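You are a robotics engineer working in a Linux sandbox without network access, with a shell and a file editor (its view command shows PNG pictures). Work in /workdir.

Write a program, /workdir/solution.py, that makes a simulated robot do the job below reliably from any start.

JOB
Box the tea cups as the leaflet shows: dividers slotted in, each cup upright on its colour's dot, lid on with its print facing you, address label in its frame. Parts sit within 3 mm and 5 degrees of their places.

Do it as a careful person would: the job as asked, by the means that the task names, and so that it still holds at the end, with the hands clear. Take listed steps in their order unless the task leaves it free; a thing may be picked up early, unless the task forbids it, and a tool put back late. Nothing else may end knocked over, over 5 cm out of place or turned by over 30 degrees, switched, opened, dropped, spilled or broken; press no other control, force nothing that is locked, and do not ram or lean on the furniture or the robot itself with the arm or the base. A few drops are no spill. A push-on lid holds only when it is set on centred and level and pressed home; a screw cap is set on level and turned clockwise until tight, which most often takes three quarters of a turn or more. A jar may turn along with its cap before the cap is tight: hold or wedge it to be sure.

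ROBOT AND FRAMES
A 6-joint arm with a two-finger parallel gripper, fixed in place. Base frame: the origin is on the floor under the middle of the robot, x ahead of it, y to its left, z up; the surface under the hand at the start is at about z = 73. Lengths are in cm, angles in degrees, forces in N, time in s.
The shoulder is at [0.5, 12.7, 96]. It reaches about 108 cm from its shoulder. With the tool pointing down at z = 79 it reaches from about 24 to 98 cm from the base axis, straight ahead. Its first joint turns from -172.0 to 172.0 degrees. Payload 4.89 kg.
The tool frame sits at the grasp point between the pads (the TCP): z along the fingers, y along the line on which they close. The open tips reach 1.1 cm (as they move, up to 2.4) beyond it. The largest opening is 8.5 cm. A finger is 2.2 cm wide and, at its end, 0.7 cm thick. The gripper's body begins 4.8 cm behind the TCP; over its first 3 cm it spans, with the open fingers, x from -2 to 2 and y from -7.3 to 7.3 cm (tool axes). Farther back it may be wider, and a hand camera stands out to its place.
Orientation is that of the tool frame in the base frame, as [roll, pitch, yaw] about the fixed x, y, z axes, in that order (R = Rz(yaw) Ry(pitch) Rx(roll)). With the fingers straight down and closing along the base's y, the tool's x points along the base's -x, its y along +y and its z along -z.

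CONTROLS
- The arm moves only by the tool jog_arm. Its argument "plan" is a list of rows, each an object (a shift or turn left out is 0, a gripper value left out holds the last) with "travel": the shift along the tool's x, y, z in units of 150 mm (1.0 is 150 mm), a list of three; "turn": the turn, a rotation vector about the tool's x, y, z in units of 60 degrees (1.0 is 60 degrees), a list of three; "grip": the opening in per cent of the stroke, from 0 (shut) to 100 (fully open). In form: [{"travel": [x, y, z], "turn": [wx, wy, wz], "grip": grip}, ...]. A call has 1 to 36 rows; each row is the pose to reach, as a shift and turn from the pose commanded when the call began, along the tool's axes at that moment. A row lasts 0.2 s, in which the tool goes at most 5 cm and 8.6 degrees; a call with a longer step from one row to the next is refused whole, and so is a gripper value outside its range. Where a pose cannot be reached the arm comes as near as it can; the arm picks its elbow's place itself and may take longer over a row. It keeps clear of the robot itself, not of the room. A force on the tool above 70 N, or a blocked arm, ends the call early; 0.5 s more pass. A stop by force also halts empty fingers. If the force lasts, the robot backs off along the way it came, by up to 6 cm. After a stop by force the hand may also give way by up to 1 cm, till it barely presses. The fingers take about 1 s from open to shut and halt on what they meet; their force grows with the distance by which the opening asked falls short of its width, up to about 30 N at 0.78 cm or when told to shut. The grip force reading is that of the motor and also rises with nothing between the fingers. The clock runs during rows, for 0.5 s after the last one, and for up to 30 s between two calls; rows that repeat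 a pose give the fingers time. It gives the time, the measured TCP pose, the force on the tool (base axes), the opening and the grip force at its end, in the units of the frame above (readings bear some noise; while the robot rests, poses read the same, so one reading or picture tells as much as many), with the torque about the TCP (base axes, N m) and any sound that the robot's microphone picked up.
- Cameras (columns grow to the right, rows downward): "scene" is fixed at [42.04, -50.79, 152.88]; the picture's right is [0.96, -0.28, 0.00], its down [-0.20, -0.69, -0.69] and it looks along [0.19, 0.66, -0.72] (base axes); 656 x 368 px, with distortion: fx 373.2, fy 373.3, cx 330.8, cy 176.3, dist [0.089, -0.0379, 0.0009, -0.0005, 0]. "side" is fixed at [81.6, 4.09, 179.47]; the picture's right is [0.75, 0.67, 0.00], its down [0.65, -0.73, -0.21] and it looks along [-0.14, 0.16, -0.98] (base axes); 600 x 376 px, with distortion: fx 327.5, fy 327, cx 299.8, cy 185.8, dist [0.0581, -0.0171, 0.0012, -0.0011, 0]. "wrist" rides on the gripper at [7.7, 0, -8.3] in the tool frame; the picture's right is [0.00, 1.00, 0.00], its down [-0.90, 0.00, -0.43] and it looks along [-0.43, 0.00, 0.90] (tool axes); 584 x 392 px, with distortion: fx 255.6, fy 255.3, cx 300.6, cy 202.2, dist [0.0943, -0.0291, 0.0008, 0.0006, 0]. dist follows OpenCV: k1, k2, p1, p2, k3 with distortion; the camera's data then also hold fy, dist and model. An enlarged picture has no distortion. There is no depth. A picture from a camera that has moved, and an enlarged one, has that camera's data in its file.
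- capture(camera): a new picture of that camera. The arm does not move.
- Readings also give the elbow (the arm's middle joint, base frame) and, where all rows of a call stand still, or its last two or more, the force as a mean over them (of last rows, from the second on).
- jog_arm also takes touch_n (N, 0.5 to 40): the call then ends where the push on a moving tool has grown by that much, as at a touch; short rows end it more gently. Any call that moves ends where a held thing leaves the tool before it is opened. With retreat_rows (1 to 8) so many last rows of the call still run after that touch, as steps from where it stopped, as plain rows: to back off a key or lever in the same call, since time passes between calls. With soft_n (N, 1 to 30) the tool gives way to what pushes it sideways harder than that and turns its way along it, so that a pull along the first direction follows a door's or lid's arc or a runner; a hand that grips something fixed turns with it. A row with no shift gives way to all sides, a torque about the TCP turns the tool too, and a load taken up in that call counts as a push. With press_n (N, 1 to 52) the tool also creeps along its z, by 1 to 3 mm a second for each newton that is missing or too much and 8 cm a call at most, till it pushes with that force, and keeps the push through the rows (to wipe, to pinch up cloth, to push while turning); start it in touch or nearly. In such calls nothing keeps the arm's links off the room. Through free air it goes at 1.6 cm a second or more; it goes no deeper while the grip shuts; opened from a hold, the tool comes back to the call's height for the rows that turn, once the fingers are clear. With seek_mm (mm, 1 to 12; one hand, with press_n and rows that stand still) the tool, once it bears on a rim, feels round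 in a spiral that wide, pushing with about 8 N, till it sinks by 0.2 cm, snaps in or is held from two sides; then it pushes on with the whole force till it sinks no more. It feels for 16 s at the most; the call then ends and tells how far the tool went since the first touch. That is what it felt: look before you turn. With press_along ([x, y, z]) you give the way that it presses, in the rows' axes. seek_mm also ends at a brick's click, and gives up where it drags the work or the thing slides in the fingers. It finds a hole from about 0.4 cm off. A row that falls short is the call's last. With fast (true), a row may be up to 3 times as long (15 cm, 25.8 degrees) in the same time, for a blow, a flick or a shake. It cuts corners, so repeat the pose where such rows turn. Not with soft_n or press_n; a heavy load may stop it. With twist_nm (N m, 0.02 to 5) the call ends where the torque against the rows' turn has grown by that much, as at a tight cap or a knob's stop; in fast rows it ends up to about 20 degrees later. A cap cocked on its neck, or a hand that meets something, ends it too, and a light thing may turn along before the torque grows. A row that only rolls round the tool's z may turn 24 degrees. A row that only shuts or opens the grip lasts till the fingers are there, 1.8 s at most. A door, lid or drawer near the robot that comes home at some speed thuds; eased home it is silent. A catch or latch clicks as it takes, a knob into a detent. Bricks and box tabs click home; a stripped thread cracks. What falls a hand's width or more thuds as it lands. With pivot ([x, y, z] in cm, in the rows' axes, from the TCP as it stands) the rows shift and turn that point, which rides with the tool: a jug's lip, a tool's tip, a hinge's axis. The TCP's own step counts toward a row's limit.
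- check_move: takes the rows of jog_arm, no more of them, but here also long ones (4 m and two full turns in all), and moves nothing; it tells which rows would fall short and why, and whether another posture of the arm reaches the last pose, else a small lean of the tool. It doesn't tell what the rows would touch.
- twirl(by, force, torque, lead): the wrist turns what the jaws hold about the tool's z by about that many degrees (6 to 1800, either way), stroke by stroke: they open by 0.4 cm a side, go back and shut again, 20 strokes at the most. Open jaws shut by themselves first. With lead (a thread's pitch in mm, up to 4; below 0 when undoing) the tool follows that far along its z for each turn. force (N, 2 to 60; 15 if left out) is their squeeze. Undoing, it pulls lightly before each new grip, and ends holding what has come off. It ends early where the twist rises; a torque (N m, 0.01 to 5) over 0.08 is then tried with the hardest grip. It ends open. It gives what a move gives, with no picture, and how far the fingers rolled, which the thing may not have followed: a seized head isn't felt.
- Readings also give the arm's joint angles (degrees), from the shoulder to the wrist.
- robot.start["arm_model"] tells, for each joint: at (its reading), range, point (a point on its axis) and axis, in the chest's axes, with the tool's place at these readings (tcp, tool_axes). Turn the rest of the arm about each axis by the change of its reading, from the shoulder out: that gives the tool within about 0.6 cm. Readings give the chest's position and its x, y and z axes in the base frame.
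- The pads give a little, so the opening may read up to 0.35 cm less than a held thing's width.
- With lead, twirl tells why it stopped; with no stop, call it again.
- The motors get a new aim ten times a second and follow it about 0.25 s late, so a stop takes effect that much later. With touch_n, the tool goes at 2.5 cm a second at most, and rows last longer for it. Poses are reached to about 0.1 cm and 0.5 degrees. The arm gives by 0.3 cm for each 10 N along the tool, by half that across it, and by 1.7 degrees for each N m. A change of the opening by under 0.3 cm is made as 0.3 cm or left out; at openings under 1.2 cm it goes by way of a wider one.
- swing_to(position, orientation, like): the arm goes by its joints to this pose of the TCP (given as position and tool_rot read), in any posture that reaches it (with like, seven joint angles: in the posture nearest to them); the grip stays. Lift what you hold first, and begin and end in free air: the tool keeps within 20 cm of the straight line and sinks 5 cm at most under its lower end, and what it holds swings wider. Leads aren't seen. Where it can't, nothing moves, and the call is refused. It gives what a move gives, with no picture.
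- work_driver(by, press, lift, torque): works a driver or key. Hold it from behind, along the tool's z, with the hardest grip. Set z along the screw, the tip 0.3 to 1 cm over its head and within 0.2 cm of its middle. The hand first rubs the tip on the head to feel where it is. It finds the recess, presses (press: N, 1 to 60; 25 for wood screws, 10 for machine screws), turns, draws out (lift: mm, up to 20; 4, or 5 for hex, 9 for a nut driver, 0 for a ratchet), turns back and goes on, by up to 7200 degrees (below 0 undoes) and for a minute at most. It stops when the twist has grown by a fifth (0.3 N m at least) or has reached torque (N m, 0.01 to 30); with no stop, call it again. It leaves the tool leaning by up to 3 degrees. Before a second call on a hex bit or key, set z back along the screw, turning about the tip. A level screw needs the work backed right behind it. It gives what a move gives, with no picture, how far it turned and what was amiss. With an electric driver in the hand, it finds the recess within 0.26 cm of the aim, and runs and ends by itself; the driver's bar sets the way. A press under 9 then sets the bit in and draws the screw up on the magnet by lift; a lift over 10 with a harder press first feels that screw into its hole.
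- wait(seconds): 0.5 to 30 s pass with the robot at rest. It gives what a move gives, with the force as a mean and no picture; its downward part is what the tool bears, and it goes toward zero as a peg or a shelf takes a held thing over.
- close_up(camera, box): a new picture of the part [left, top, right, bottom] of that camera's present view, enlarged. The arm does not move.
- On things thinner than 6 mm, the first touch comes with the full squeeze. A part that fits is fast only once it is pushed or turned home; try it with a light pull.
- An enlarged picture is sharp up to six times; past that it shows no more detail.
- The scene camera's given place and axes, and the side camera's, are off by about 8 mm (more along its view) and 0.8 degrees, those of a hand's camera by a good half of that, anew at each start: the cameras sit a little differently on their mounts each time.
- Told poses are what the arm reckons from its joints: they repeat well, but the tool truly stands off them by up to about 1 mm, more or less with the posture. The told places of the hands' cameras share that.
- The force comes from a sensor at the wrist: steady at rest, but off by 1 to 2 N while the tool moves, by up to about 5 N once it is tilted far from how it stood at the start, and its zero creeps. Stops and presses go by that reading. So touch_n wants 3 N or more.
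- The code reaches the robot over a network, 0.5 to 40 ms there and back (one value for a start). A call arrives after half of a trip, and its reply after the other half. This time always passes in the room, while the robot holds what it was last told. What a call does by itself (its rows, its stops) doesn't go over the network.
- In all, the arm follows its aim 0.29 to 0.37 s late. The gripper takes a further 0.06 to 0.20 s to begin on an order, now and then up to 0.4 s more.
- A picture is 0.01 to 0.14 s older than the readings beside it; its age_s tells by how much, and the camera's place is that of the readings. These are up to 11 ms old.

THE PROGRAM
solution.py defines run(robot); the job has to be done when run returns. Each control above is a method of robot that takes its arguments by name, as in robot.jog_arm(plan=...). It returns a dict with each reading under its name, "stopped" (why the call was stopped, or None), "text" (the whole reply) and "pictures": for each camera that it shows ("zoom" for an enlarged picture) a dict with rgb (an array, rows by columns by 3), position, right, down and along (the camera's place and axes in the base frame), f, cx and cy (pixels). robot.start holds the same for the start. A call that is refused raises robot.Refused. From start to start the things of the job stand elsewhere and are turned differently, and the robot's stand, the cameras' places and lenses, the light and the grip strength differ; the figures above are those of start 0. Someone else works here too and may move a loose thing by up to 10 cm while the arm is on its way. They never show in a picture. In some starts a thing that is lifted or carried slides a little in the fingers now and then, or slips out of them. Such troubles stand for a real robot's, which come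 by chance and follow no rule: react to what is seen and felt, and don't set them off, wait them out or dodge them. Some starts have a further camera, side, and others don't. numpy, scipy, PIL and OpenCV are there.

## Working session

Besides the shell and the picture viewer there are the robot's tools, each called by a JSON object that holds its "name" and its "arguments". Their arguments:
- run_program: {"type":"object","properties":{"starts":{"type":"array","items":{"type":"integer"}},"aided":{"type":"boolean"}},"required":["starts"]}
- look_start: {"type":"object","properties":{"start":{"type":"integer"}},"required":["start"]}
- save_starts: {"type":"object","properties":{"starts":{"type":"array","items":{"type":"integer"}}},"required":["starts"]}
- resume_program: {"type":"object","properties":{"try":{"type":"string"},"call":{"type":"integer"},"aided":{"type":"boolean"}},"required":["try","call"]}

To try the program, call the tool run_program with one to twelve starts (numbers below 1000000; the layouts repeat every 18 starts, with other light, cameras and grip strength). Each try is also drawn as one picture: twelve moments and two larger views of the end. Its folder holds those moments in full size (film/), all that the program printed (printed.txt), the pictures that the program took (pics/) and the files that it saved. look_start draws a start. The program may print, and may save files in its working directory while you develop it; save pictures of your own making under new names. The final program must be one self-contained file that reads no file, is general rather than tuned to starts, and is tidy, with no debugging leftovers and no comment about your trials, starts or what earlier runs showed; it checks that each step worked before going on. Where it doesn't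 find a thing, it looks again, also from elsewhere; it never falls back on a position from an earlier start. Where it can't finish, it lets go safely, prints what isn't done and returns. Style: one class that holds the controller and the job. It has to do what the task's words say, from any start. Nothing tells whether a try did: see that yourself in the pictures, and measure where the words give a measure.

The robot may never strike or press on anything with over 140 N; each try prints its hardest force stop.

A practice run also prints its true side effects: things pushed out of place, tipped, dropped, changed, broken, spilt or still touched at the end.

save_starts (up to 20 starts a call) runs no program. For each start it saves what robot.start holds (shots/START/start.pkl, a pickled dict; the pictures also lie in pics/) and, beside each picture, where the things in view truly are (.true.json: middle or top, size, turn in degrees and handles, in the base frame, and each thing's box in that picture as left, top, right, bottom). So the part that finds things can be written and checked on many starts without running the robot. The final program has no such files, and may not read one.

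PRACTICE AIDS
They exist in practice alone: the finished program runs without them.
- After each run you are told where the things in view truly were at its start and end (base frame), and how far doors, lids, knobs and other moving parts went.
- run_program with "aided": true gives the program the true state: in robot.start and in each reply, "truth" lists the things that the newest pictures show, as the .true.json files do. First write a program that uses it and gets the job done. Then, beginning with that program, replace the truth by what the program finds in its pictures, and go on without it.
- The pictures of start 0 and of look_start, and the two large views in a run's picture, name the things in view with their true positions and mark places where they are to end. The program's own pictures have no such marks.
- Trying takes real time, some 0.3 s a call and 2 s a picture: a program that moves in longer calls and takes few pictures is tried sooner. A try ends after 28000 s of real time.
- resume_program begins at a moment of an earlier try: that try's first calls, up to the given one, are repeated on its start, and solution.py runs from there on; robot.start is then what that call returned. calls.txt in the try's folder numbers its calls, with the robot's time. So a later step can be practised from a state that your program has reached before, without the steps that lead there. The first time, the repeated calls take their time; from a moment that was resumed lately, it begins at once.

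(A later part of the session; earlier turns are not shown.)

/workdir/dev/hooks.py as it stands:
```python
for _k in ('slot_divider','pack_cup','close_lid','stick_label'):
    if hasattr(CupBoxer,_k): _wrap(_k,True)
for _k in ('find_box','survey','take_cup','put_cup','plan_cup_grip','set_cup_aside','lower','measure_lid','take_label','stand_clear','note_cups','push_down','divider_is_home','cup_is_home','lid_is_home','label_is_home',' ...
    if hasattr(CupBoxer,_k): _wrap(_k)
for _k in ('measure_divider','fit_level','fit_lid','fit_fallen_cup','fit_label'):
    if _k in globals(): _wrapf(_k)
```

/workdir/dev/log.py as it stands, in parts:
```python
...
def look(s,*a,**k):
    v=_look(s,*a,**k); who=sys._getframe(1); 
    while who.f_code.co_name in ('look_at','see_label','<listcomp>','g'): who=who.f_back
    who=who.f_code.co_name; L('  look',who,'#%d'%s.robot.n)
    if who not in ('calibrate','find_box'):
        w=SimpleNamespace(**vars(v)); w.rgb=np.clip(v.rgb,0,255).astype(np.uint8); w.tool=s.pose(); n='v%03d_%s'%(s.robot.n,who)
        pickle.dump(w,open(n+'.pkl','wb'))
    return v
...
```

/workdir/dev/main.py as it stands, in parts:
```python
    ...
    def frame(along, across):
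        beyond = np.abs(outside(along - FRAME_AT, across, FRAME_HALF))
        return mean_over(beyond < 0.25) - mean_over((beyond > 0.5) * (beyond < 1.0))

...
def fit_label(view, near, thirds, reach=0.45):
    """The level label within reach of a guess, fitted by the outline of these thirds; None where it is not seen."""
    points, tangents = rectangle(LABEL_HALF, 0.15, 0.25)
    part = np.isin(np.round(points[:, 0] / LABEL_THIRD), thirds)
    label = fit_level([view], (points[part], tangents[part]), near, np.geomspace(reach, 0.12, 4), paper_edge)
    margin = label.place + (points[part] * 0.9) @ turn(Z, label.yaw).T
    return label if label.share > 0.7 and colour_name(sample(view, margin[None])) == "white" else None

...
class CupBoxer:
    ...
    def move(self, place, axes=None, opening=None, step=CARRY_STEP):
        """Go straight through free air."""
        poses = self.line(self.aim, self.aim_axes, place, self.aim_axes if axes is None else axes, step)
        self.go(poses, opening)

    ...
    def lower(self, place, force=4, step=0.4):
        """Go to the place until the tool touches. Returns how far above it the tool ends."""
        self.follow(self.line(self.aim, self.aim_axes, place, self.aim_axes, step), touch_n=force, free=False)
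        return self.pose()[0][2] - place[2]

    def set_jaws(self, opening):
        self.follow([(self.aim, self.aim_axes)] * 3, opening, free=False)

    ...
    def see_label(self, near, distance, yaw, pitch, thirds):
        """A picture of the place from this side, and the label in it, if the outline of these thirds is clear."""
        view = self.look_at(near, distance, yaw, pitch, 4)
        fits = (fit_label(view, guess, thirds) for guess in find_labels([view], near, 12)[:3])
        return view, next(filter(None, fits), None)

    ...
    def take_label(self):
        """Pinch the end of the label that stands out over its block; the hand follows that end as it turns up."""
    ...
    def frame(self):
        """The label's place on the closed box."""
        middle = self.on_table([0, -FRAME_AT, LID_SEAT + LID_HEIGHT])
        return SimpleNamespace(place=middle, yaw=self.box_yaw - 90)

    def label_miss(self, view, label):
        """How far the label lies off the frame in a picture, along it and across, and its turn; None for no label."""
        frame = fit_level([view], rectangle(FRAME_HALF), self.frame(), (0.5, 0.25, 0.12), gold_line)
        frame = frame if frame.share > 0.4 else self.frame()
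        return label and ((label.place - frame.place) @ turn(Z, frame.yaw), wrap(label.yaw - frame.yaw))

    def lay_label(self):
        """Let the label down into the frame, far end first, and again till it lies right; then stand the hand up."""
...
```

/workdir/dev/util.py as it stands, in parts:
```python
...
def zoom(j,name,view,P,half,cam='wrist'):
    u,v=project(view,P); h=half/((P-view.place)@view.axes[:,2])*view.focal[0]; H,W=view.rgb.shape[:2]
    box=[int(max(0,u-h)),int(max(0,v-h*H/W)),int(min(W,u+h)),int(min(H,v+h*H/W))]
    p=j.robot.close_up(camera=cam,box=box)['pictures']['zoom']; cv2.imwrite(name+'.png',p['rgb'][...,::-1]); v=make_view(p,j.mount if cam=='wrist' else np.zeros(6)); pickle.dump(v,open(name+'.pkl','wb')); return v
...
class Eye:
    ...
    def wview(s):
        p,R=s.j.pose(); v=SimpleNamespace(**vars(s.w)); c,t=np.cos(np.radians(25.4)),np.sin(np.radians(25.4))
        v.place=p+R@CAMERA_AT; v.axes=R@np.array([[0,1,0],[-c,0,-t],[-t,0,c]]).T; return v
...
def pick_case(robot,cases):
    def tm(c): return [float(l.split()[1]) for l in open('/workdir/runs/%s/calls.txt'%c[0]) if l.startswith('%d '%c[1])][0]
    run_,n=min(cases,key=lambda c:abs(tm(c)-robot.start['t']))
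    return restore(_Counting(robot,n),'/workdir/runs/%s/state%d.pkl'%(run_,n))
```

```bash
cd /workdir && cat src/10_geom.py && grep -n "def label_path" -B30 -A40 src/12_fit.py | sed -n 1,140p
```

```text
def turn(axis, degrees):
    """Rotation matrix about a unit axis."""
    return Rotation.from_rotvec(np.asarray(axis, float) * degrees, degrees=True).as_matrix()


def turn_vector(matrix):
    return Rotation.from_matrix(matrix).as_rotvec(degrees=True)


def facing(yaw=0.0, pitch=0.0, lean=0.0):
    """Tool axes, fingers down. At yaw 0 the camera is on the robot's side; pitch below 0 points away from it.

    The lean is the slope of the line on which the jaws close.
    """
    return Rotation.from_euler("ZXY", [yaw, lean, pitch], degrees=True).as_matrix() * [-1.0, 1.0, -1.0]


def heading(vector):
    return np.degrees(np.arctan2(vector[1], vector[0]))


def wrap(angle, period=360.0):
    return (angle + period / 2) % period - period / 2


def angle_between(first, second):
    return np.degrees(np.arctan2(np.linalg.norm(np.cross(first, second)), first @ second))


def rotation_onto(first, second):
    """The least rotation that turns the first direction into the second."""
    axis = np.cross(first, second)
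    return turn(axis / max(np.linalg.norm(axis), 1e-12), angle_between(first, second))


def flat(vector):
    """Length in the horizontal plane."""
    return np.linalg.norm(np.asarray(vector)[..., :2], axis=-1)


def at_height(point, z):
    return np.array([point[0], point[1], z], float)


def tip_reach(opening):
    """How far the fingertips stand beyond the TCP at this opening."""
    return np.sqrt(5.71 ** 2 - (opening / 2 - 0.6) ** 2) - 3.28


def circle(count):
    angles = np.arange(count) * 2 * np.pi / count
    return np.stack([np.cos(angles), np.sin(angles), np.zeros(count)], 1)


def make_view(picture, mount=np.zeros(6), opening=STROKE):
    """A picture with its camera model; mount corrects the told place and axes of the camera."""
    left, _, right = np.linalg.svd(np.array([picture[k] for k in ("right", "down", "along")], float).T)
    view = SimpleNamespace(
        rgb=np.asarray(picture["rgb"], np.float32), opening=opening,
        told_place=np.array(picture["position"], float), told_axes=left @ right,
        focal=np.array([picture["f"], picture.get("fy", picture["f"])], float),
        middle=np.array([picture["cx"], picture["cy"]], float),
        dist=np.array(picture.get("dist", np.zeros(5)), float))
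    remount(view, mount)
    return view


def remount(view, mount):
    view.place = view.told_place + view.told_axes @ mount[:3]
    view.axes = view.told_axes @ Rotation.from_rotvec(mount[3:], degrees=True).as_matrix()


def project(view, points):
    """Pixels of the points; those behind or far beside the camera land outside the picture."""
    local = (np.asarray(points, float) - view.place) @ view.axes
    depth = np.maximum(local[..., 2], 1e-3)
    x, y = local[..., 0] / depth, local[..., 1] / depth
    k1, k2, p1, p2, k3 = view.dist
    r = np.minimum(x * x + y * y, 2.5)
    gain = 1 + r * (k1 + r * (k2 + r * k3))
    bent = np.stack([x * gain + np.clip(2 * p1 * x * y + p2 * (r + 2 * x * x), -0.1, 0.1),
                     y * gain + np.clip(2 * p2 * x * y + p1 * (r + 2 * y * y), -0.1, 0.1)], -1)
    return np.clip(bent * view.focal + view.middle, -1e4, 1e4)


def in_picture(view, points, border=2):
    pixels = project(view, points)
    return np.all((pixels >= border) & (pixels <= np.array(view.rgb.shape[1::-1]) - 1 - border), axis=-1)


def sample(view, points):
    """Colours at a two-dimensional array of points."""
    pixels = project(view, points).astype(np.float32)
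    colours = cv2.remap(view.rgb, pixels[..., 0], pixels[..., 1], cv2.INTER_CUBIC, borderMode=cv2.BORDER_REPLICATE)
    return np.clip(colours, 0, 255)


def level_grid(centre, half, step):
    """Points of a level plane round the centre; rows run along x and columns along y."""
    xs, ys = (np.arange(-int(h / step), int(h / step) + 1) * step for h in np.broadcast_to(half, 2))
    return np.asarray(centre, float) + xs[:, None, None] * X + ys[None, :, None] * Y


def saturation(rgb):
    return (rgb.max(-1) - rgb.min(-1)) / (rgb.max(-1) + 12)


def hue(rgb):
    return np.degrees(np.arctan2(np.sqrt(3) * (rgb[..., 1] - rgb[..., 2]),
                                 2 * rgb[..., 0] - rgb[..., 1] - rgb[..., 2])) % 360


def colour_name(rgb):
    """The name of the prevailing colour among the samples."""
    rgb = np.median(rgb.reshape(-1, 3), axis=0)
    if (rgb.max() - rgb.min()) / (rgb.max() + 3) < 0.36:
        return "white"
    return min(HUES, key=lambda name: abs(wrap(hue(rgb) - HUES[name])))


def radii(radius, step):
    """Offsets of a square kernel as complex numbers."""
    ticks = np.arange(-int(radius / step) - 1, int(radius / step) + 2) * step
    return ticks[:, None] + 1j * ticks[None, :]


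def peak_offsets(score, offsets):
    """For each row of scores, the offset of its peak (between the samples) and the peak's height."""
    rows = np.arange(len(score))
    best = np.clip(np.argmax(score, 1), 1, score.shape[1] - 2)
    before, peak, after = score[rows, best - 1], score[rows, best], score[rows, best + 1]
    shift = np.clip(0.5 * (after - before) / np.maximum(2 * peak - before - after, 1e-9), -1, 1)
    return offsets[best] + shift * (offsets[1] - offsets[0]), peak


def find_dot_grid(view, centre, half):
    """The likeliest middle and turn of the two rows of coloured dots, with a score."""
    step = 0.25
    grid = level_grid(at_height(centre, TABLE_ABOUT + FLOOR), half, step)
    rgb = sample(view, grid)
    vivid = np.clip(saturation(rgb), 0.2, 0.5) / 0.3 * in_picture(view, grid)
    r = np.abs(radii(2.3, step))
    inner, outer = r < 1.1, (r > 1.7) & (r < 2.3)
    spots = np.clip(fftconvolve(vivid, inner / inner.sum() - outer / outer.sum(), "same"), 0, 0.7)
    best = (0.0, None, 0.0)
    for yaw in range(-30, 31, 3):
        score = sum(ndimage.shift(spots, -cell[:2] / step, order=0) for cell in CELLS @ turn(Z, yaw).T) / 0.7
        index = np.unravel_index(np.argmax(score), score.shape)
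        if score[index] > best[0]:
            best = (score[index], grid[index], float(yaw))
    return best


def find_dot(view, centre, reach):
    """The middle of the dark ring round a dot near this place, or None where too little of it shows."""
    rays = circle(40)
    for span in (reach, 0.3, 0.25):
        offsets = np.linspace(max(DOT_RADIUS - span, 0.3), DOT_RADIUS + span, 41)
        points = centre + rays[:, None] * offsets[None, :, None]
        if not in_picture(view, points).all():
            return None
        light = np.log(sample(view, points).max(-1) + 10)
        ridge = ndimage.gaussian_filter1d(light, 0.08 / (offsets[1] - offsets[0]), axis=1, order=2, mode="nearest")
        ring = centre + rays * peak_offsets(ridge, offsets)[0][:, None]
        fit = least_squares(lambda p: np.append(flat(ring[:, :2] - p[:2]) - p[2], 0.3 * (p[2] - DOT_RADIUS)),
                            [centre[0], centre[1], DOT_RADIUS], loss="cauchy", f_scale=0.04)
        centre = at_height(fit.x, centre[2])
    return centre if np.mean(np.abs(fit.fun) < 0.06) > 0.8 and abs(fit.x[2] - DOT_RADIUS) < 0.15 else None


384-    place, along = divider.place + across * (first + last) / 2, turn(Z, yaw) @ X
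385-
386-    # Its place along that line comes from the long one's notches, or from the short one's end away from the camera.
387-    offsets = np.arange(-60, 61) * 0.025
388-    if divider.length == LONG:
389-        rgb = sample(view, place + along * np.add.outer(NOTCHES, offsets)[..., None])
390-        marks = slope(light(rgb[..., 0]), 0.025, 2, 0.15) / 200
391-    else:
392-        rgb = sample(view, place + along * (half + offsets)[:, None] + across * np.array([-0.06, 0, 0.06])[:, None, None])
393-        tint = rgb[..., 0] - rgb[..., 2]
394-        marks = -slope(tint, 0.025 / pixel, blur=1.0) / max(tint.max(), 5) / 3
395-    (shift,), (strength,) = peak_offsets(marks.sum(0)[None, 10:-10], offsets[10:-10])
396-    if score.max() < 0.4 or strength < 0.04:
397-        return None
398-    return SimpleNamespace(place=place + along * shift, yaw=yaw, length=divider.length)
399-
400-
401-def fit_lid(views, lid, reaches):
402-    """The lid's pose, fitted to the line of its frame from a guess; None where the pictures don't bear it out."""
403-    outline = frame_outline()
404-
405-    def pose(state):
406-        return lid.place + lid.axes @ state[:3], lid.axes @ turn(state[3:], 1)
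407-
408-    state, share = fit_outline(views, lambda state, _: placed(outline, *pose(state)), np.zeros(6), reaches, gold_line,
409-                               [0.05, 0.05, 0.05, 0.02, 0.01, 0.01])
410-    place, axes = pose(state)
411-    return SimpleNamespace(place=place, axes=axes, yaw=heading(axes[:, 0]), share=share) if share > 0.6 else None
412-
413-
414:def label_path(goal, slopes):
415-    """Tool poses that give the label's thirds these slopes while its far edge rests where it is to end.
416-
417-    The goal has the label's place and yaw, and the depth to which its near third is pinched.
418-    """
419-    along = turn(Z, goal.yaw) @ X
420-    lengths = LABEL_THIRD + np.array([0, 0, tip_reach(0) - goal.pinch])
421-    return [(goal.place + along * (LABEL_HALF[0] - lengths @ np.cos(np.radians(row))) + Z * (lengths @ np.sin(np.radians(row))),
422-             pinching(goal.yaw, row[2])) for row in slopes]
423-
424-
425-def fit_label(view, near, thirds, reach=0.45):
426-    """The level label within reach of a guess, fitted by the outline of these thirds; None where it is not seen."""
427-    points, tangents = rectangle(LABEL_HALF, 0.15, 0.25)
428-    part = np.isin(np.round(points[:, 0] / LABEL_THIRD), thirds)
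429-    label = fit_level([view], (points[part], tangents[part]), near, np.geomspace(reach, 0.12, 4), paper_edge)
430-    margin = label.place + (points[part] * 0.9) @ turn(Z, label.yaw).T
431-    return label if label.share > 0.7 and colour_name(sample(view, margin[None])) == "white" else None
432-
```

```bash
cd /workdir && cat dev/log.py dev/full.py dev/util.py dev/l6.py; ls runs/060_start187; sed -n '/> stick_label/,$p' runs/060_start187/log.txt | head -80
```

```text
# ---- debug harness
import pickle, sys, traceback
_n=[0]; _log=open('log.txt','w')
def _f(x):
    if isinstance(x,np.ndarray): return str(np.round(x,2).tolist()) if x.size<=4 else ('R%s'%np.round(Rotation.from_matrix(x).as_euler('xyz',degrees=True)).tolist() if x.shape==(3,3) else 'arr')
    if isinstance(x,(float,np.floating)): return '%.2f'%x
    if isinstance(x,SimpleNamespace): return 'view' if hasattr(x,'rgb') else '{'+' '.join(k+'='+_f(v) for k,v in vars(x).items())+'}'
    if isinstance(x,(list,tuple)): return '['+' '.join(map(_f,x))+']'
    if callable(x): return 'fn'
    return str(x)
def L(*a): print(*a,file=_log,flush=True)
class _Counting:
    def __init__(s,r,n0=0): s.r=r; s.start=r.start; s.Refused=r.Refused; s.n=n0
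    def __getattr__(s,k):
        f=getattr(s.r,k)
        def g(**kw):
            out=f(**kw); s.n+=1
            if k=='jog_arm':
                L('    #%d'%s.n,'t',out['t'],len(kw['plan']),{a:b for a,b in kw.items() if a!='plan'} or '',out['position'],out['tool_rot'],'F',out.get('mean force',out['ft_force']),'M',out['moment'],'o',out['opening'],out['finger_force'],(out['stopped'] or '')[:110],*[l for l in out['text'].split('\n') if any(w in l for w in ('sound','heard','short','thud','click'))])
            return out
        return g
def _wrap(name,save=False):
    f=getattr(CupBoxer,name)
    def g(s,*a,**k):
        L('>',name,*map(_f,a),'#%d'%s.robot.n)
        if save: pickle.dump({k:v for k,v in vars(s).items() if k not in ('robot','views')},open('state%d.pkl'%s.robot.n,'wb'))
        try: out=f(s,*a,**k)
        except Trouble as e:
            L('!!',name,e)
            if not getattr(e,'told',0): print('!!',name,'#%d'%s.robot.n,str(e)[:150]); e.told=1
            raise
        if name.endswith('is_home') and not out: print('!! not home',name,'#%d'%s.robot.n)
        if out is not None and name not in('survey',): L('<',name,_f(out))
        if name=='survey': [L('   <',_f(x)) for x in s.cups+s.dividers+[s.lid,*s.labels,s.leaflet]]
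        if name=='find_box': L('<',_f(s.box),_f(s.box_yaw),s.mount.round(2),s.balance.round(2),s.dot_colours)
        return out
    setattr(CupBoxer,name,g)
def _wrapf(name):
    f=globals()[name]
    def g(*a,**k):
        out=f(*a,**k); L('  =',name,_f(out)); return out
    globals()[name]=g
_look=CupBoxer.look
def look(s,*a,**k):
    v=_look(s,*a,**k); who=sys._getframe(1); 
    while who.f_code.co_name in ('look_at','see_label','<listcomp>','g'): who=who.f_back
    who=who.f_code.co_name; L('  look',who,'#%d'%s.robot.n)
    if who not in ('calibrate','find_box'):
        w=SimpleNamespace(**vars(v)); w.rgb=np.clip(v.rgb,0,255).astype(np.uint8); w.tool=s.pose(); n='v%03d_%s'%(s.robot.n,who)
        pickle.dump(w,open(n+'.pkl','wb'))
    return v
CupBoxer.look=look
exec(open('/workdir/dev/hooks.py').read())
_run=run
def run(robot): _run(_Counting(robot))

import pickle, os
def say(j,tag=''):
    r=j.reading
    print(tag,'t',r['t'],r['position'],r['tool_rot'],'F',r.get('mean force',r['ft_force']),'M',r['moment'],'o',r['opening'],r['finger_force'],r['stopped'],r.get('sound',''))
def keep(j,name='state.pkl'):
    pickle.dump(dict((k,v) for k,v in vars(j).items() if k not in('robot',)),open(name,'wb'))
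def restore(robot,path):
    j=CupBoxer(robot); st=pickle.load(open(path,'rb')); st.pop('reading',None); a,b=st.pop('aim'),st.pop('aim_axes'); j.__dict__.update(st)
    if np.linalg.norm(a-j.aim)<0.2: j.aim,j.aim_axes=a,b
    return j
def snap(j,name,cam='wrist'):
    p=j.robot.capture(camera=cam)['pictures'][cam]; cv2.imwrite(name+'.png',p['rgb'][...,::-1]); v=make_view(p,j.mount if cam=='wrist' else np.zeros(6)); pickle.dump(v,open(name+'.pkl','wb')); return v
def zoom(j,name,view,P,half,cam='wrist'):
    u,v=project(view,P); h=half/((P-view.place)@view.axes[:,2])*view.focal[0]; H,W=view.rgb.shape[:2]
    box=[int(max(0,u-h)),int(max(0,v-h*H/W)),int(min(W,u+h)),int(min(H,v+h*H/W))]
    p=j.robot.close_up(camera=cam,box=box)['pictures']['zoom']; cv2.imwrite(name+'.png',p['rgb'][...,::-1]); v=make_view(p,j.mount if cam=='wrist' else np.zeros(6)); pickle.dump(v,open(name+'.pkl','wb')); return v
def szoom(j,name,P,half,cam='scene'):
    return zoom(j,name,make_view(j.robot.start['pictures'][cam]) if 'pictures' in j.robot.start and cam in j.robot.start['pictures'] else make_view(j.robot.capture(camera=cam)['pictures'][cam]),np.array(P,float),half,cam)
def slant(az,elev,flip=False):
    az,e=np.radians([az,elev]); z=np.array([np.cos(az)*np.cos(e),np.sin(az)*np.cos(e),-np.sin(e)])
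    y=np.array([np.cos(az)*np.sin(e),np.sin(az)*np.sin(e),np.cos(e)])*(-1 if flip else 1)
    return np.array([np.cross(y,z),y,z]).T
class Eye:
    def __init__(s,j):
        s.j=j; s.sv=make_view(j.robot.capture(camera='scene')['pictures']['scene']); s.w=j.look()
    def wview(s):
        p,R=s.j.pose(); v=SimpleNamespace(**vars(s.w)); c,t=np.cos(np.radians(25.4)),np.sin(np.radians(25.4))
        v.place=p+R@CAMERA_AT; v.axes=R@np.array([[0,1,0],[-c,0,-t],[-t,0,c]]).T; return v
    def __call__(s,n,P,hw=6,hs=7,scene=True):
        P=np.array(P,float); say(s.j,n); zoom(s.j,n+'w',s.wview(),P,hw)
        if scene: zoom(s.j,n+'s',s.sv,P,hs,'scene')
def pick_case(robot,cases):
    def tm(c): return [float(l.split()[1]) for l in open('/workdir/runs/%s/calls.txt'%c[0]) if l.startswith('%d '%c[1])][0]
    run_,n=min(cases,key=lambda c:abs(tm(c)-robot.start['t']))
    return restore(_Counting(robot,n),'/workdir/runs/%s/state%d.pkl'%(run_,n))
def run(robot):
    j=pick_case(robot,[('045_start54',308)])
    e=Eye(j)
    def m(tag,pic=True):
        view=j.look(); miss=j.label_miss(view, fit_label(view, j.frame(), (1,), 1.0))
        print(tag,miss and (miss[0][:2].round(2).tolist(),round(miss[1],1)),j.reading['opening'],j.reading['position'][2])
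        if pic: zoom(j,tag+'w',e.wview(),P,6); zoom(j,tag+'s',e.sv,P,7,'scene')
    j.take_label(); P=j.aim+j.aim_axes[:,2]*3; m('t')
    j.lay_label()
    P=j.frame().place+[0,0.5,0.7]
    m('a')
    j.set_jaws(0.6); m('b')
    j.lower(j.aim - Z * 1.7, 8, 0.2); m('d')
    j.move(j.aim + j.box_axes @ [0, 0.8, 3.2], step=0.15); m('e')
    j.move(j.aim+Z*4); print(j.label_on_lid())
calls.txt
film
film.png
log.txt
pics
printed.txt
solution.py
state104.pkl
state122.pkl
state135.pkl
state149.pkl
state162.pkl
state176.pkl
state189.pkl
state203.pkl
state217.pkl
state230.pkl
state243.pkl
state267.pkl
state298.pkl
state339.pkl
state36.pkl
state372.pkl
state391.pkl
state424.pkl
state52.pkl
state69.pkl
state86.pkl
v022_survey.pkl
v024_survey.pkl
v026_survey.pkl
v028_survey.pkl
v030_survey.pkl
v032_survey.pkl
v034_survey.pkl
v036_survey.pkl
v038_slot_divider.pkl
v054_slot_divider.pkl
v071_slot_divider.pkl
v088_slot_divider.pkl
v106_slot_divider.pkl
v124_take_cup.pkl
v126_take_cup.pkl
v135_cup_is_home.pkl
v137_take_cup.pkl
v139_take_cup.pkl
v149_cup_is_home.pkl
v151_take_cup.pkl
v153_take_cup.pkl
v162_cup_is_home.pkl
v164_take_cup.pkl
v166_take_cup.pkl
v176_cup_is_home.pkl
v178_take_cup.pkl
v180_take_cup.pkl
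v189_cup_is_home.pkl
v191_take_cup.pkl
v193_take_cup.pkl
v203_cup_is_home.pkl
v205_take_cup.pkl
v207_take_cup.pkl
v217_cup_is_home.pkl
v219_take_cup.pkl
v221_take_cup.pkl
v230_cup_is_home.pkl
v232_take_cup.pkl
v234_take_cup.pkl
v243_cup_is_home.pkl
v245_take_cup.pkl
v247_take_cup.pkl
v256_take_cup.pkl
v258_take_cup.pkl
v267_cup_is_home.pkl
v269_measure_lid.pkl
v271_measure_lid.pkl
v273_measure_lid.pkl
v275_close_lid.pkl
v280_close_lid.pkl
v290_measure_lid.pkl
v292_measure_lid.pkl
v294_measure_lid.pkl
v300_measure_label.pkl
v312_lay_label.pkl
v315_lay_label.pkl
v323_label_lies_right.pkl
v325_survey.pkl
v327_survey.pkl
v329_survey.pkl
v331_survey.pkl
v333_survey.pkl
v335_survey.pkl
v337_survey.pkl
v339_survey.pkl
v342_label_lies_right.pkl
v344_survey.pkl
v346_survey.pkl
v348_survey.pkl
v350_survey.pkl
v352_survey.pkl
v354_survey.pkl
v356_survey.pkl
v358_survey.pkl
v360_survey.pkl
v362_survey.pkl
v364_survey.pkl
v366_survey.pkl
v368_survey.pkl
v370_survey.pkl
v372_survey.pkl
v375_label_lies_right.pkl
v377_survey.pkl
v379_survey.pkl
v381_survey.pkl
v383_survey.pkl
v385_survey.pkl
v387_survey.pkl
v389_survey.pkl
v391_survey.pkl
v394_label_lies_right.pkl
v396_survey.pkl
v398_survey.pkl
v400_survey.pkl
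v402_survey.pkl
v404_survey.pkl
v406_survey.pkl
v408_survey.pkl
v410_survey.pkl
v412_survey.pkl
v414_survey.pkl
v416_survey.pkl
v418_survey.pkl
v420_survey.pkl
v422_survey.pkl
v424_survey.pkl
v427_label_lies_right.pkl
> stick_label #298
> take_label #298
> measure_label #298
    #299 t 661.7 16  [79.96, -13.29, 82.97] [-180.0, -20.4, 179.9] F [1.0, 0.6, -0.5] M [-0.07, 0.16, 0.06] o 8.52 0.0 
  look measure_label #300
  = fit_level {place=[68.38, -23.59, 76.49] yaw=-0.12 share=0.17}
  = fit_label None
  = fit_level {place=[76.07, -13.18, 76.49] yaw=0.15 share=0.83}
  = fit_label {place=[76.07, -13.18, 76.49] yaw=0.15 share=0.83}
< measure_label {place=[76.07, -13.18, 76.49] yaw=0.15 share=0.83}
    #301 t 667.2 22  [70.93, -13.23, 80.35] [-135.1, -0.1, -90.0] F [-1.1, -1.6, 1.3] M [0.14, 0.0, 0.16] o 5.04 0.1 
    #302 t 669.1 6  [73.41, -13.2, 77.85] [-135.1, -0.1, -90.0] F [-1.9, -1.5, 0.5] M [0.12, -0.16, 0.15] o 5.01 0.1 
    #303 t 670.6 2  [73.41, -13.2, 77.86] [-135.1, -0.1, -90.0] F [-1.5, -1.8, 0.7] M [0.14, -0.12, 0.16] o 3.51 0.1 
    #304 t 671.7 2  [73.2, -13.17, 78.13] [-135.1, -0.1, -90.0] F [-1.1, -1.6, 0.4] M [0.14, -0.08, 0.14] o 3.0 0.1 
    #305 t 672.8 2  [73.03, -13.18, 78.26] [-135.1, -0.1, -90.0] F [-1.3, -1.5, 0.9] M [0.14, -0.02, 0.15] o 2.43 0.1 
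    #306 t 673.9 2  [72.91, -13.19, 78.38] [-135.1, -0.1, -90.0] F [-1.2, -1.9, 0.4] M [0.15, -0.09, 0.17] o 1.65 0.2 
    #307 t 675.0 2  [72.91, -13.17, 78.48] [-135.1, -0.1, -90.0] F [-1.0, -1.9, 0.5] M [0.17, -0.06, 0.17] o 1.65 0.1 
    #308 t 676.7 3  [72.83, -13.13, 78.5] [-135.1, -0.2, -90.0] F [-1.08, -1.75, 0.62] M [0.16, -0.08, 0.16] o 0.03 13.8 
    #309 t 678.6 6  [72.79, -13.21, 83.53] [-135.1, -0.1, -90.0] F [-0.9, -1.4, 0.6] M [0.12, -0.04, 0.12] o 0.03 14.3 
> lay_label #309
    #310 t 683.1 19  [72.52, 13.6, 88.64] [-152.0, 0.1, 179.9] F [0.2, -0.1, 0.2] M [0.03, 0.01, -0.01] o 0.03 13.3 
    #311 t 686.8 15  [72.56, 16.16, 84.04] [-152.0, 0.1, -180.0] F [0.5, 0.6, -0.4] M [-0.03, -0.02, 0.03] o 0.03 13.7 
  look lay_label #312
  = fit_level {place=[72.71, 13.55, 81.07] yaw=-91.50 share=1.00}
  = fit_label {place=[72.71, 13.55, 81.07] yaw=-91.50 share=1.00}
> label_miss view {place=[72.71, 13.55, 81.07] yaw=-91.50 share=1.00} #312
  = fit_level {place=[72.7, 13.52, 81.07] yaw=-89.85 share=1.00}
< label_miss [[-0.03, 0.01, 0.0] -1.64]
    #313 t 690.5 15  [72.54, 13.62, 88.07] [-152.0, 0.1, -180.0] F [0.4, 0.3, -0.1] M [-0.06, 0.04, -0.02] o 0.03 13.5 
    #314 t 694.2 15  [72.49, 16.13, 84.06] [-152.0, 0.0, -178.7] F [0.4, 0.1, 0.0] M [0.02, 0.04, -0.05] o 0.03 13.7 
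  look lay_label #315
  = fit_level {place=[72.69, 13.51, 81.07] yaw=-90.19 share=1.00}
  = fit_label {place=[72.69, 13.51, 81.07] yaw=-90.19 share=1.00}
> label_miss view {place=[72.69, 13.51, 81.07] yaw=-90.19 share=1.00} #315
  = fit_level {place=[72.68, 13.61, 81.07] yaw=-89.92 share=1.00}
< label_miss [[0.09, 0.0, 0.0] -0.27]
    #316 t 697.0 10  [72.5, 14.76, 84.18] [179.0, 0.1, -178.7] F [-0.6, -0.5, -0.3] M [-0.02, -0.04, 0.0] o 0.03 13.6 
> leave_label #316
    #317 t 698.9 3  [72.5, 14.77, 84.19] [179.1, 0.2, -178.7] F [-0.25, -0.04, -0.17] M [-0.01, 0.02, 0.01] o 0.6 0.0 
> lower [72.51, 14.76, 81.74] 8 0.20 #317
    #318 t 701.0 13 {'touch_n': 8} [72.51, 14.75, 83.45] [179.1, 0.1, -178.7] F [-0.2, -0.3, 2.2] M [0.0, -0.01, 0.01] o 0.6 0.2 stopped in row 8: the force on the tool changed by as much as was asked; the commanded pose now lies on the ro
< lower 1.71
    #319 t 706.3 23  [72.49, 15.59, 86.61] [179.1, 0.2, -178.7] F [0.0, -0.6, -0.6] M [0.06, -0.01, 0.0] o 0.6 0.0 
    #320 t 708.0 5  [72.49, 15.54, 90.66] [179.1, 0.1, -178.7] F [0.0, -0.3, -0.5] M [0.04, -0.01, 0.0] o 0.6 0.1 
    #321 t 709.5 3  [72.48, 15.54, 90.67] [179.1, 0.1, -178.7] F [-0.08, -0.2, -0.6] M [0.06, 0.0, -0.01] o 0.0 16.5 
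> label_is_home #321
    #322 t 711.6 7  [76.53, 13.59, 86.57] [-180.0, -20.0, 179.8] F [1.0, 0.9, -0.7] M [-0.12, 0.18, 0.07] o 8.52 0.0 
  look label_lies_right #323
  = fit_level {place=[72.61, 12.72, 81.07] yaw=271.28 share=1.00}
  = fit_label {place=[72.61, 12.72, 81.07] yaw=271.28 share=1.00}
> label_miss view {place=[72.61, 12.72, 81.07] yaw=271.28 share=1.00} #323
  = fit_level {place=[72.62, 13.75, 81.07] yaw=-89.84 share=0.83}
< label_miss [[1.03, -0.02, 0.0] 1.13]
< label_is_home False
> survey #323
    #324 t 715.3 13  [58.82, -8.07, 106.14] [179.9, -8.2, 179.8] F [0.1, 0.1, -0.5] M [-0.02, 0.05, 0.0] o 8.52 0.2 
  look survey #325
    #326 t 717.4 7  [58.84, 11.94, 106.17] [180.0, -8.2, 179.8] F [0.1, -0.2, -0.6] M [0.02, 0.02, 0.01] o 8.52 0.0 
  look survey #327
    #328 t 719.6 7  [58.79, 31.94, 106.12] [180.0, -8.2, 179.8] F [0.2, -0.4, -0.4] M [0.06, 0.04, -0.01] o 8.52 0.1 
  look survey #329
    #330 t 721.7 7  [58.68, 51.97, 106.25] [179.8, -7.9, -179.7] F [0.3, -0.3, -0.4] M [0.03, 0.07, 0.0] o 8.52 0.0 
  look survey #331
    #332 t 723.6 6  [74.75, 49.76, 105.81] [180.0, 2.0, -179.9] F [-0.1, -0.5, -0.1] M [0.07, -0.02, 0.0] o 8.52 0.1 
  look survey #333
    #334 t 725.8 7  [79.94, 30.8, 106.23] [179.8, -7.9, -179.8] F [0.6, 0.4, -0.5] M [-0.07, 0.11, 0.01] o 8.52 0.0 
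  look survey #335
    #336 t 727.9 7  [82.75, 11.99, 106.22] [179.8, -7.9, -179.8] F [0.3, 0.2, -0.7] M [-0.05, 0.07, 0.0] o 8.52 0.1 
  look survey #337
    #338 t 730.0 7  [82.78, -8.04, 106.22] [179.8, -7.9, -179.8] F [0.0, 0.3, -0.5] M [-0.05, 0.02, 0.0] o 8.52 0.1 
  look survey #339
  = fit_fallen_cup None
   < {place=[72.53, 22.24, 81.07] yaw=270.00 score=1.08 axes=R[0.0, 0.0, -90.0]}
   < {place=[84.66, 25.01, 73.47] yaw=-2.00 score=0.85}
> stick_label #339
> take_label #339
> measure_label #339
!! measure_label the label was not found
!! take_label the label was not found
!! stick_label the label was not found
```

```bash
cd /workdir && for s in 187 167 157 171 110 115 121 130 146 189 53 63; do echo == $s $(grep -m1 "> stick_label" runs/060_start$s/log.txt); grep -m1 -B1 -A7 "> leave_label" runs/060_start$s/log.txt | grep "#[0-9]* t" | cut -c1-150; done; cat dev/hooks.py; cat dev/build.sh
```

```text
== 187 > stick_label #298
    #316 t 697.0 10  [72.5, 14.76, 84.18] [179.0, 0.1, -178.7] F [-0.6, -0.5, -0.3] M [-0.02, -0.04, 0.0] o 0.03 13.6 
    #317 t 698.9 3  [72.5, 14.77, 84.19] [179.1, 0.2, -178.7] F [-0.25, -0.04, -0.17] M [-0.01, 0.02, 0.01] o 0.6 0.0 
    #318 t 701.0 13 {'touch_n': 8} [72.51, 14.75, 83.45] [179.1, 0.1, -178.7] F [-0.2, -0.3, 2.2] M [0.0, -0.01, 0.01] o 0.6 0.2 stopped in row 8: the
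    #319 t 706.3 23  [72.49, 15.59, 86.61] [179.1, 0.2, -178.7] F [0.0, -0.6, -0.6] M [0.06, -0.01, 0.0] o 0.6 0.0 
    #320 t 708.0 5  [72.49, 15.54, 90.66] [179.1, 0.1, -178.7] F [0.0, -0.3, -0.5] M [0.04, -0.01, 0.0] o 0.6 0.1 
    #321 t 709.5 3  [72.48, 15.54, 90.67] [179.1, 0.1, -178.7] F [-0.08, -0.2, -0.6] M [0.06, 0.0, -0.01] o 0.0 16.5 
== 167 > stick_label #345
    #360 t 793.4 10  [67.5, 19.76, 84.24] [178.9, -0.1, -179.7] F [-1.8, 0.3, 0.5] M [0.0, -0.15, 0.01] o 0.04 25.3 
    #361 t 795.4 3  [67.5, 19.75, 84.14] [178.9, -0.1, -179.7] F [-0.85, 0.02, 0.22] M [-0.03, -0.12, 0.01] o 0.55 0.1 
    #362 t 797.5 13 {'touch_n': 8} [67.52, 19.74, 83.48] [179.0, -0.1, -179.7] F [-0.8, 0.0, 1.4] M [-0.01, -0.15, 0.01] o 0.55 0.2 stopped in row 8: 
    #363 t 802.9 23  [67.46, 20.53, 86.64] [178.9, -0.1, -179.7] F [-1.1, -0.2, -0.4] M [0.04, -0.17, 0.0] o 0.55 0.1 
    #364 t 804.6 5  [67.47, 20.52, 90.67] [178.9, -0.1, -179.7] F [-0.6, 0.0, -0.2] M [0.0, -0.09, 0.0] o 0.55 0.0 
    #365 t 806.1 3  [67.47, 20.52, 90.67] [178.9, -0.1, -179.7] F [-0.8, -0.1, -0.33] M [0.04, -0.1, 0.0] o 0.0 27.0 
== 157 > stick_label #310
    #325 t 698.1 10  [77.47, 19.66, 84.16] [178.8, 0.0, 179.7] F [-0.3, -0.1, -0.3] M [0.0, 0.0, 0.0] o 0.05 33.4 
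    #326 t 699.4 3  [77.47, 19.67, 84.16] [178.9, 0.0, 179.7] F [-0.04, -0.3, -0.26] M [0.09, -0.01, 0.0] o 0.69 0.1 
    #327 t 701.5 13 {'touch_n': 8} [77.45, 19.67, 83.44] [178.9, 0.0, 179.7] F [0.1, -0.9, 1.0] M [0.12, 0.01, 0.01] o 0.69 0.1 stopped in row 8: the 
    #328 t 706.7 23  [77.44, 20.5, 86.61] [179.0, 0.0, 179.7] F [-0.1, -0.7, -0.6] M [0.11, 0.0, 0.0] o 0.69 0.0 
    #329 t 708.3 5  [77.49, 20.59, 90.61] [179.0, 0.0, 179.7] F [-0.2, -0.7, -0.8] M [0.09, -0.03, -0.01] o 0.69 0.0 
    #330 t 709.7 3  [77.49, 20.59, 90.61] [179.0, 0.0, 179.7] F [-0.11, -0.66, -0.82] M [0.12, -0.02, -0.01] o 0.0 33.1 
== 171 > stick_label #371
    #392 t 848.5 10  [72.61, 9.79, 84.34] [178.9, -0.1, -179.1] F [0.4, 0.4, 0.0] M [-0.08, 0.05, 0.02] o 0.04 13.4 
    #393 t 849.8 3  [72.62, 9.79, 84.36] [179.0, -0.1, -179.1] F [0.39, 0.44, -0.13] M [-0.08, 0.05, 0.01] o 0.47 0.1 
    #394 t 851.8 13 {'touch_n': 8} [72.64, 9.82, 83.77] [179.0, -0.1, -179.2] F [0.4, -0.3, 0.1] M [-0.09, 0.01, 0.02] o 0.5 0.1 stopped in row 7: the
    #395 t 857.1 23  [72.65, 10.5, 86.97] [179.0, -0.1, -179.1] F [0.8, 0.5, -0.6] M [-0.09, 0.08, 0.01] o 0.5 0.0 
    #396 t 858.7 5  [72.61, 10.54, 90.99] [179.0, -0.1, -179.1] F [0.1, 0.6, -0.8] M [-0.12, -0.01, 0.01] o 0.5 0.0 
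    #397 t 860.2 3  [72.61, 10.54, 90.99] [179.0, -0.1, -179.1] F [0.19, 0.57, -0.54] M [-0.12, 0.0, 0.01] o 0.0 15.8 
== 110 > stick_label #339
    #360 t 794.1 10  [72.49, -35.12, 83.77] [178.8, -0.2, -179.0] F [0.2, -0.4, -0.2] M [0.04, -0.01, -0.01] o 0.04 37.0 
    #361 t 795.4 3  [72.49, -35.12, 83.77] [178.8, -0.2, -179.0] F [0.12, -0.33, -0.28] M [0.04, 0.04, -0.01] o 0.68 0.0 
    #362 t 797.0 13 {'touch_n': 8} [72.49, -35.17, 83.45] [178.8, -0.2, -179.0] F [0.1, -0.6, 0.8] M [0.02, -0.04, -0.02] o 0.68 0.1 stopped in row 6:
    #363 t 802.3 23  [72.49, -34.35, 86.61] [178.8, -0.2, -179.0] F [0.1, -0.2, -0.7] M [0.0, 0.02, -0.03] o 0.68 0.0 
    #364 t 803.9 5  [72.47, -34.34, 90.63] [178.8, -0.2, -179.0] F [0.0, -0.6, -0.7] M [0.07, 0.01, -0.02] o 0.68 0.0 
    #365 t 805.4 3  [72.47, -34.34, 90.63] [178.8, -0.2, -179.0] F [-0.09, -0.52, -0.76] M [0.06, -0.03, -0.01] o 0.0 36.3 
== 115 > stick_label #298
    #313 t 670.9 10  [72.51, 14.77, 84.16] [178.8, 0.0, 179.9] F [-0.6, 1.2, -0.5] M [0.06, -0.05, -0.01] o 0.04 18.7 
    #314 t 672.1 3  [72.52, 14.77, 84.14] [178.8, 0.0, 179.9] F [-0.28, 0.42, -0.43] M [-0.02, -0.06, -0.03] o 0.52 0.0 
    #315 t 674.1 13 {'touch_n': 8} [72.49, 14.81, 83.44] [178.9, 0.0, 179.9] F [-0.2, 0.2, 0.6] M [-0.02, -0.06, -0.01] o 0.52 0.1 stopped in row 7: t
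    #316 t 679.4 23  [72.53, 15.58, 86.62] [178.9, 0.0, 179.9] F [-0.3, 0.1, -0.5] M [0.01, -0.06, -0.02] o 0.48 0.0 
    #317 t 681.0 5  [72.47, 15.59, 90.59] [178.9, 0.0, 179.9] F [-0.1, 0.0, -0.9] M [0.02, -0.01, -0.02] o 0.48 0.0 
    #318 t 682.4 3  [72.47, 15.59, 90.59] [178.9, 0.0, 179.9] F [-0.16, 0.03, -0.76] M [0.01, -0.03, -0.02] o 0.0 20.7 
== 121 > stick_label #365
    #380 t 823.8 10  [77.49, 19.84, 84.3] [179.2, -0.1, -179.8] F [-1.5, 0.9, 0.4] M [-0.1, -0.13, 0.01] o 0.03 29.3 
    #381 t 825.8 3  [77.54, 19.89, 84.32] [179.2, -0.1, -179.8] F [-1.03, 0.4, 0.07] M [0.0, -0.1, 0.02] o 0.59 0.1 
    #382 t 827.9 13 {'touch_n': 8} [77.54, 19.89, 83.54] [179.2, -0.1, -179.8] F [-0.4, 0.9, 1.5] M [-0.09, -0.13, 0.03] o 0.59 0.1 stopped in row 8: 
    #383 t 833.3 23  [77.52, 20.63, 86.72] [179.2, -0.1, -179.8] F [-0.3, 0.4, -0.4] M [-0.07, -0.03, -0.01] o 0.59 0.0 
    #384 t 835.0 5  [77.5, 20.64, 90.7] [179.2, -0.1, -179.8] F [-0.8, 0.3, -0.2] M [-0.05, -0.08, 0.0] o 0.59 0.0 
    #385 t 836.5 3  [77.5, 20.64, 90.7] [179.2, -0.1, -179.8] F [-0.52, 0.16, -0.18] M [0.0, -0.06, 0.0] o 0.0 29.0 
== 130 > stick_label #351
    #366 t 778.5 10  [82.59, 9.72, 84.19] [179.1, 0.0, 180.0] F [0.5, 0.5, -0.4] M [-0.08, 0.07, 0.01] o 0.04 13.7 
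    #367 t 780.2 3  [82.6, 9.74, 84.19] [179.1, 0.0, 180.0] F [0.64, 0.25, -0.82] M [-0.04, 0.1, 0.01] o 0.52 0.1 
    #368 t 782.3 13 {'touch_n': 8} [82.62, 9.7, 83.48] [179.1, 0.0, 180.0] F [0.5, 0.1, 1.4] M [-0.03, 0.04, 0.03] o 0.52 0.1 stopped in row 7: the fo
    #369 t 787.5 23  [82.64, 10.54, 86.71] [179.1, 0.0, 180.0] F [0.8, -0.9, -0.8] M [0.1, 0.1, 0.0] o 0.52 0.1 
    #370 t 789.0 5  [82.62, 10.54, 90.65] [179.1, 0.0, 180.0] F [0.8, -0.1, -0.2] M [-0.01, 0.08, 0.0] o 0.52 0.2 
    #371 t 790.5 3  [82.62, 10.54, 90.65] [179.1, 0.0, 180.0] F [0.99, -0.18, -0.26] M [-0.01, 0.13, -0.01] o 0.0 16.0 
== 146 > stick_label #306
    #324 t 708.9 10  [72.59, -35.19, 83.95] [179.1, -0.3, 179.8] F [0.1, 1.8, -0.3] M [-0.11, 0.01, -0.02] o 0.04 12.3 
    #325 t 710.9 3  [72.58, -35.21, 83.95] [179.2, -0.3, 179.8] F [0.28, 1.5, -0.43] M [-0.15, 0.07, -0.01] o 0.52 0.0 
    #326 t 712.9 13 {'touch_n': 8} [72.65, -35.26, 83.45] [179.2, -0.2, 179.8] F [1.1, 1.5, 1.1] M [-0.24, 0.06, -0.02] o 0.52 0.1 stopped in row 7: t
    #327 t 718.2 23  [72.65, -34.45, 86.6] [179.2, -0.3, 179.8] F [0.5, 1.2, -0.9] M [-0.16, 0.08, -0.02] o 0.52 0.0 
    #328 t 719.9 5  [72.63, -34.43, 90.59] [179.2, -0.3, 179.8] F [0.7, 1.4, -0.5] M [-0.18, 0.1, -0.02] o 0.52 0.0 
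    #329 t 721.6 3  [72.63, -34.43, 90.59] [179.1, -0.3, 179.8] F [0.53, 1.08, -0.59] M [-0.15, 0.1, -0.02] o 0.0 15.1 
== 189 > stick_label #333
    #360 t 768.7 10  [72.42, 9.78, 84.3] [178.9, -0.1, -178.5] F [-0.4, -0.1, 0.0] M [0.13, -0.08, -0.01] o 0.03 22.4 
    #361 t 769.9 3  [72.42, 9.77, 84.3] [179.0, -0.1, -178.5] F [-0.2, -0.51, -0.17] M [0.07, -0.06, 0.02] o 0.67 0.0 
    #362 t 771.8 13 {'touch_n': 8} [72.44, 9.79, 83.47] [179.0, -0.1, -178.5] F [-0.2, 0.0, 0.0] M [-0.01, -0.06, 0.01] o 0.67 0.1 stopped in row 7: t
    #363 t 777.1 23  [72.41, 10.56, 86.67] [179.0, -0.1, -178.5] F [0.4, -0.4, -0.5] M [0.06, -0.03, 0.01] o 0.67 0.0 
    #364 t 778.8 5  [72.41, 10.53, 90.66] [179.0, -0.1, -178.5] F [-0.2, -0.7, -0.6] M [0.09, -0.02, 0.0] o 0.67 0.0 
    #365 t 780.2 3  [72.41, 10.53, 90.66] [179.0, -0.1, -178.5] F [-0.08, -0.79, -0.36] M [0.1, -0.04, 0.0] o 0.0 24.1 
== 53 > stick_label #314
    #332 t 715.0 10  [82.62, 4.79, 84.06] [178.9, 0.0, 179.7] F [0.4, 1.2, 0.4] M [-0.16, 0.05, -0.01] o 0.03 22.8 
    #333 t 716.2 3  [82.62, 4.79, 84.04] [178.9, 0.0, 179.6] F [0.21, 1.15, 0.16] M [-0.18, 0.03, -0.01] o 0.67 0.0 
    #334 t 718.1 13 {'touch_n': 8} [82.58, 4.8, 83.46] [178.9, -0.1, 179.7] F [0.4, 1.2, 1.8] M [-0.19, 0.03, 0.0] o 0.67 0.2 stopped in row 7: the fo
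    #335 t 723.3 23  [82.58, 5.59, 86.61] [178.9, 0.0, 179.7] F [0.1, 0.7, -0.2] M [-0.1, 0.01, -0.01] o 0.67 0.0 
    #336 t 725.0 5  [82.58, 5.59, 90.65] [178.9, 0.0, 179.7] F [0.3, 0.8, -0.4] M [-0.12, 0.05, 0.01] o 0.67 0.0 
    #337 t 726.4 3  [82.58, 5.59, 90.65] [178.9, 0.0, 179.7] F [0.29, 0.78, -0.47] M [-0.12, 0.03, 0.01] o 0.0 24.1 
== 63 > stick_label #331
    #349 t 805.2 10  [72.39, 9.78, 84.26] [179.1, -0.1, -179.2] F [0.8, -0.2, 0.1] M [-0.01, 0.07, 0.03] o 0.04 21.5 
    #350 t 807.1 3  [72.37, 9.76, 84.24] [178.9, 0.3, -179.2] F [0.08, 0.05, 0.18] M [-0.01, 0.02, 0.01] o 0.68 0.0 
    #351 t 809.4 13 {'touch_n': 8} [72.4, 9.74, 83.45] [178.9, 0.3, -179.2] F [0.5, 0.0, 1.0] M [0.0, 0.07, 0.02] o 0.68 0.1 stopped in row 8: the for
    #352 t 814.6 23  [72.38, 10.61, 86.63] [178.9, 0.3, -179.2] F [0.1, 0.3, -0.3] M [-0.05, 0.01, 0.01] o 0.68 0.1 
    #353 t 816.3 5  [72.37, 10.6, 90.62] [178.9, 0.4, -179.2] F [-0.1, 0.1, -0.8] M [0.0, 0.0, -0.01] o 0.68 0.1 
    #354 t 818.0 3  [72.37, 10.61, 90.62] [179.2, -0.1, -179.2] F [-0.05, 0.12, -0.37] M [-0.02, -0.03, 0.01] o 0.0 23.8 
for _k in ('slot_divider','pack_cup','close_lid','stick_label'):
    if hasattr(CupBoxer,_k): _wrap(_k,True)
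for _k in ('find_box','survey','take_cup','put_cup','plan_cup_grip','set_cup_aside','lower','measure_lid','take_label','stand_clear','note_cups','push_down','divider_is_home','cup_is_home','lid_is_home','label_is_home','slide_in','feel_in','level_divider','measure_label','measure_fallen_cup','label_miss','lay_label','leave_label'):
    if hasattr(CupBoxer,_k): _wrap(_k)
for _k in ('measure_divider','fit_level','fit_lid','fit_fallen_cup','fit_label'):
    if _k in globals(): _wrapf(_k)
#!/bin/bash
cat /workdir/src/*.py > /workdir/dev/main.py
cat /workdir/dev/main.py "$@" > /workdir/solution.py
python3 -m py_compile /workdir/solution.py
```

```bash
cd /workdir && cat > dev/l8.py <<'EOF'
CASES=[('060_start187',298),('060_start167',345),('060_start157',310),('060_start171',371)]
def run(robot):
    j=pick_case(robot,CASES)
    e=Eye(j)
    def m(tag,pic=True):
        view=j.look(); miss=j.label_miss(view, fit_label(view, j.frame(), (1,), 1.0))
        print(tag,miss and (miss[0][:2].round(2).tolist(),round(miss[1],1)),j.reading['opening'],j.reading['position'][2])
        if pic: zoom(j,tag+'w',e.wview(),P,6); zoom(j,tag+'s',e.sv,P,7,'scene')
    j.take_label()
    j.lay_label()
    P=j.frame().place+[0,0.5,0.7]
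    m('a')
    j.set_jaws(0.6); m('b')
    j.lower(j.aim - Z * 2.4, 8, 0.2); m('c')
    for t in 'def':
        j.move(j.aim + j.box_axes @ [0, 0.8, 3.2]/3, step=0.15); m(t)
    j.move(j.aim+Z*4); print(j.label_miss(*j.see_label(j.frame().place, 16, 0, 20, (-1, 0, 1))))
EOF
dev/build.sh dev/log.py dev/util.py dev/l8.py
```

```text
(no output)
```

{"name": "resume_program", "arguments": {"try": "060_start171", "call": 371}}

```text
start 171: the program ran to its end; ended at 849 s after 43 calls; force stops 0; side effects: none; picture: runs/061_start171/film.png
truly, at the start (base frame, cm): long divider middle [55.0, 23.0, 75.5], turned -90.0 degrees; short divider middle [67.5, -7.0, 75.5], turned -90.0 degrees; short divider middle [72.0, -7.0, 75.5], turned -90.0 degrees; short divider middle [76.5, -7.0, 75.5], turned -90.0 degrees; short divider middle [81.0, -7.0, 75.5], turned -90.0 degrees; blue tea cup middle [60.3, 38.1, 76.1], turned -29.0 degrees; green tea cup middle [70.0, 45.4, 76.1], turned -101.0 degrees; yellow tea cup middle [50.2, 51.5, 76.1], turned -130.0 degrees; red tea cup middle [48.7, 42.9, 76.1], turned 105.0 degrees; white tea cup middle [78.1, 48.7, 76.1], turned 99.0 degrees; yellow tea cup middle [78.5, 39.0, 76.1], turned 132.0 degrees; red tea cup middle [64.3, 55.8, 76.1], turned 40.0 degrees; white tea cup middle [94.4, 47.0, 76.1], turned 145.0 degrees; blue tea cup middle [61.7, 28.9, 76.1], turned -38.0 degrees; green tea cup middle [62.8, 47.0, 76.1], turned 101.0 degrees; gift box lid middle [56.1, -6.4, 77.8], turned -94.0 degrees
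truly, at the end (base frame, cm): long divider middle [72.6, 17.0, 76.2], turned -90.0 degrees; short divider middle [72.5, 19.5, 76.2], turned 0.0 degrees; short divider middle [72.5, 24.3, 76.2], turned 0.0 degrees; short divider middle [72.6, 14.5, 76.2], turned 0.0 degrees; short divider middle [72.5, 9.7, 76.2], turned 0.0 degrees; blue tea cup middle [70.1, 26.8, 77.3], turned -29.0 degrees; green tea cup middle [70.1, 21.9, 77.3], turned -101.0 degrees; yellow tea cup middle [75.0, 26.8, 77.3], turned -130.0 degrees; red tea cup middle [74.9, 21.9, 77.3], turned 105.0 degrees; white tea cup middle [74.9, 17.0, 77.3], turned 99.0 degrees; yellow tea cup middle [70.1, 16.9, 77.3], turned 133.0 degrees; red tea cup middle [70.1, 12.2, 77.3], turned 40.0 degrees; white tea cup middle [70.0, 7.2, 77.3], turned 150.0 degrees; blue tea cup middle [75.1, 12.1, 77.3], turned -58.0 degrees; green tea cup middle [75.0, 7.2, 77.3], turned 99.0 degrees; gift box lid middle [72.6, 16.9, 79.0], turned -90.0 degrees
a ([-0.05, -0.02], np.float64(-1.6)) 0.04 84.16
b ([-0.49, -0.14], np.float64(-0.2)) 0.5 84.16
c ([0.19, -0.15], np.float64(0.1)) 0.5 83.43
d ([0.19, -0.16], np.float64(0.3)) 0.5 84.47
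e ([0.19, -0.14], np.float64(-0.2)) 0.5 85.57
f ([0.19, -0.13], np.float64(-0.2)) 0.5 86.57
(array([ 0.16069643, -0.10487234,  0.        ]), np.float64(-0.2081040380868444))
```

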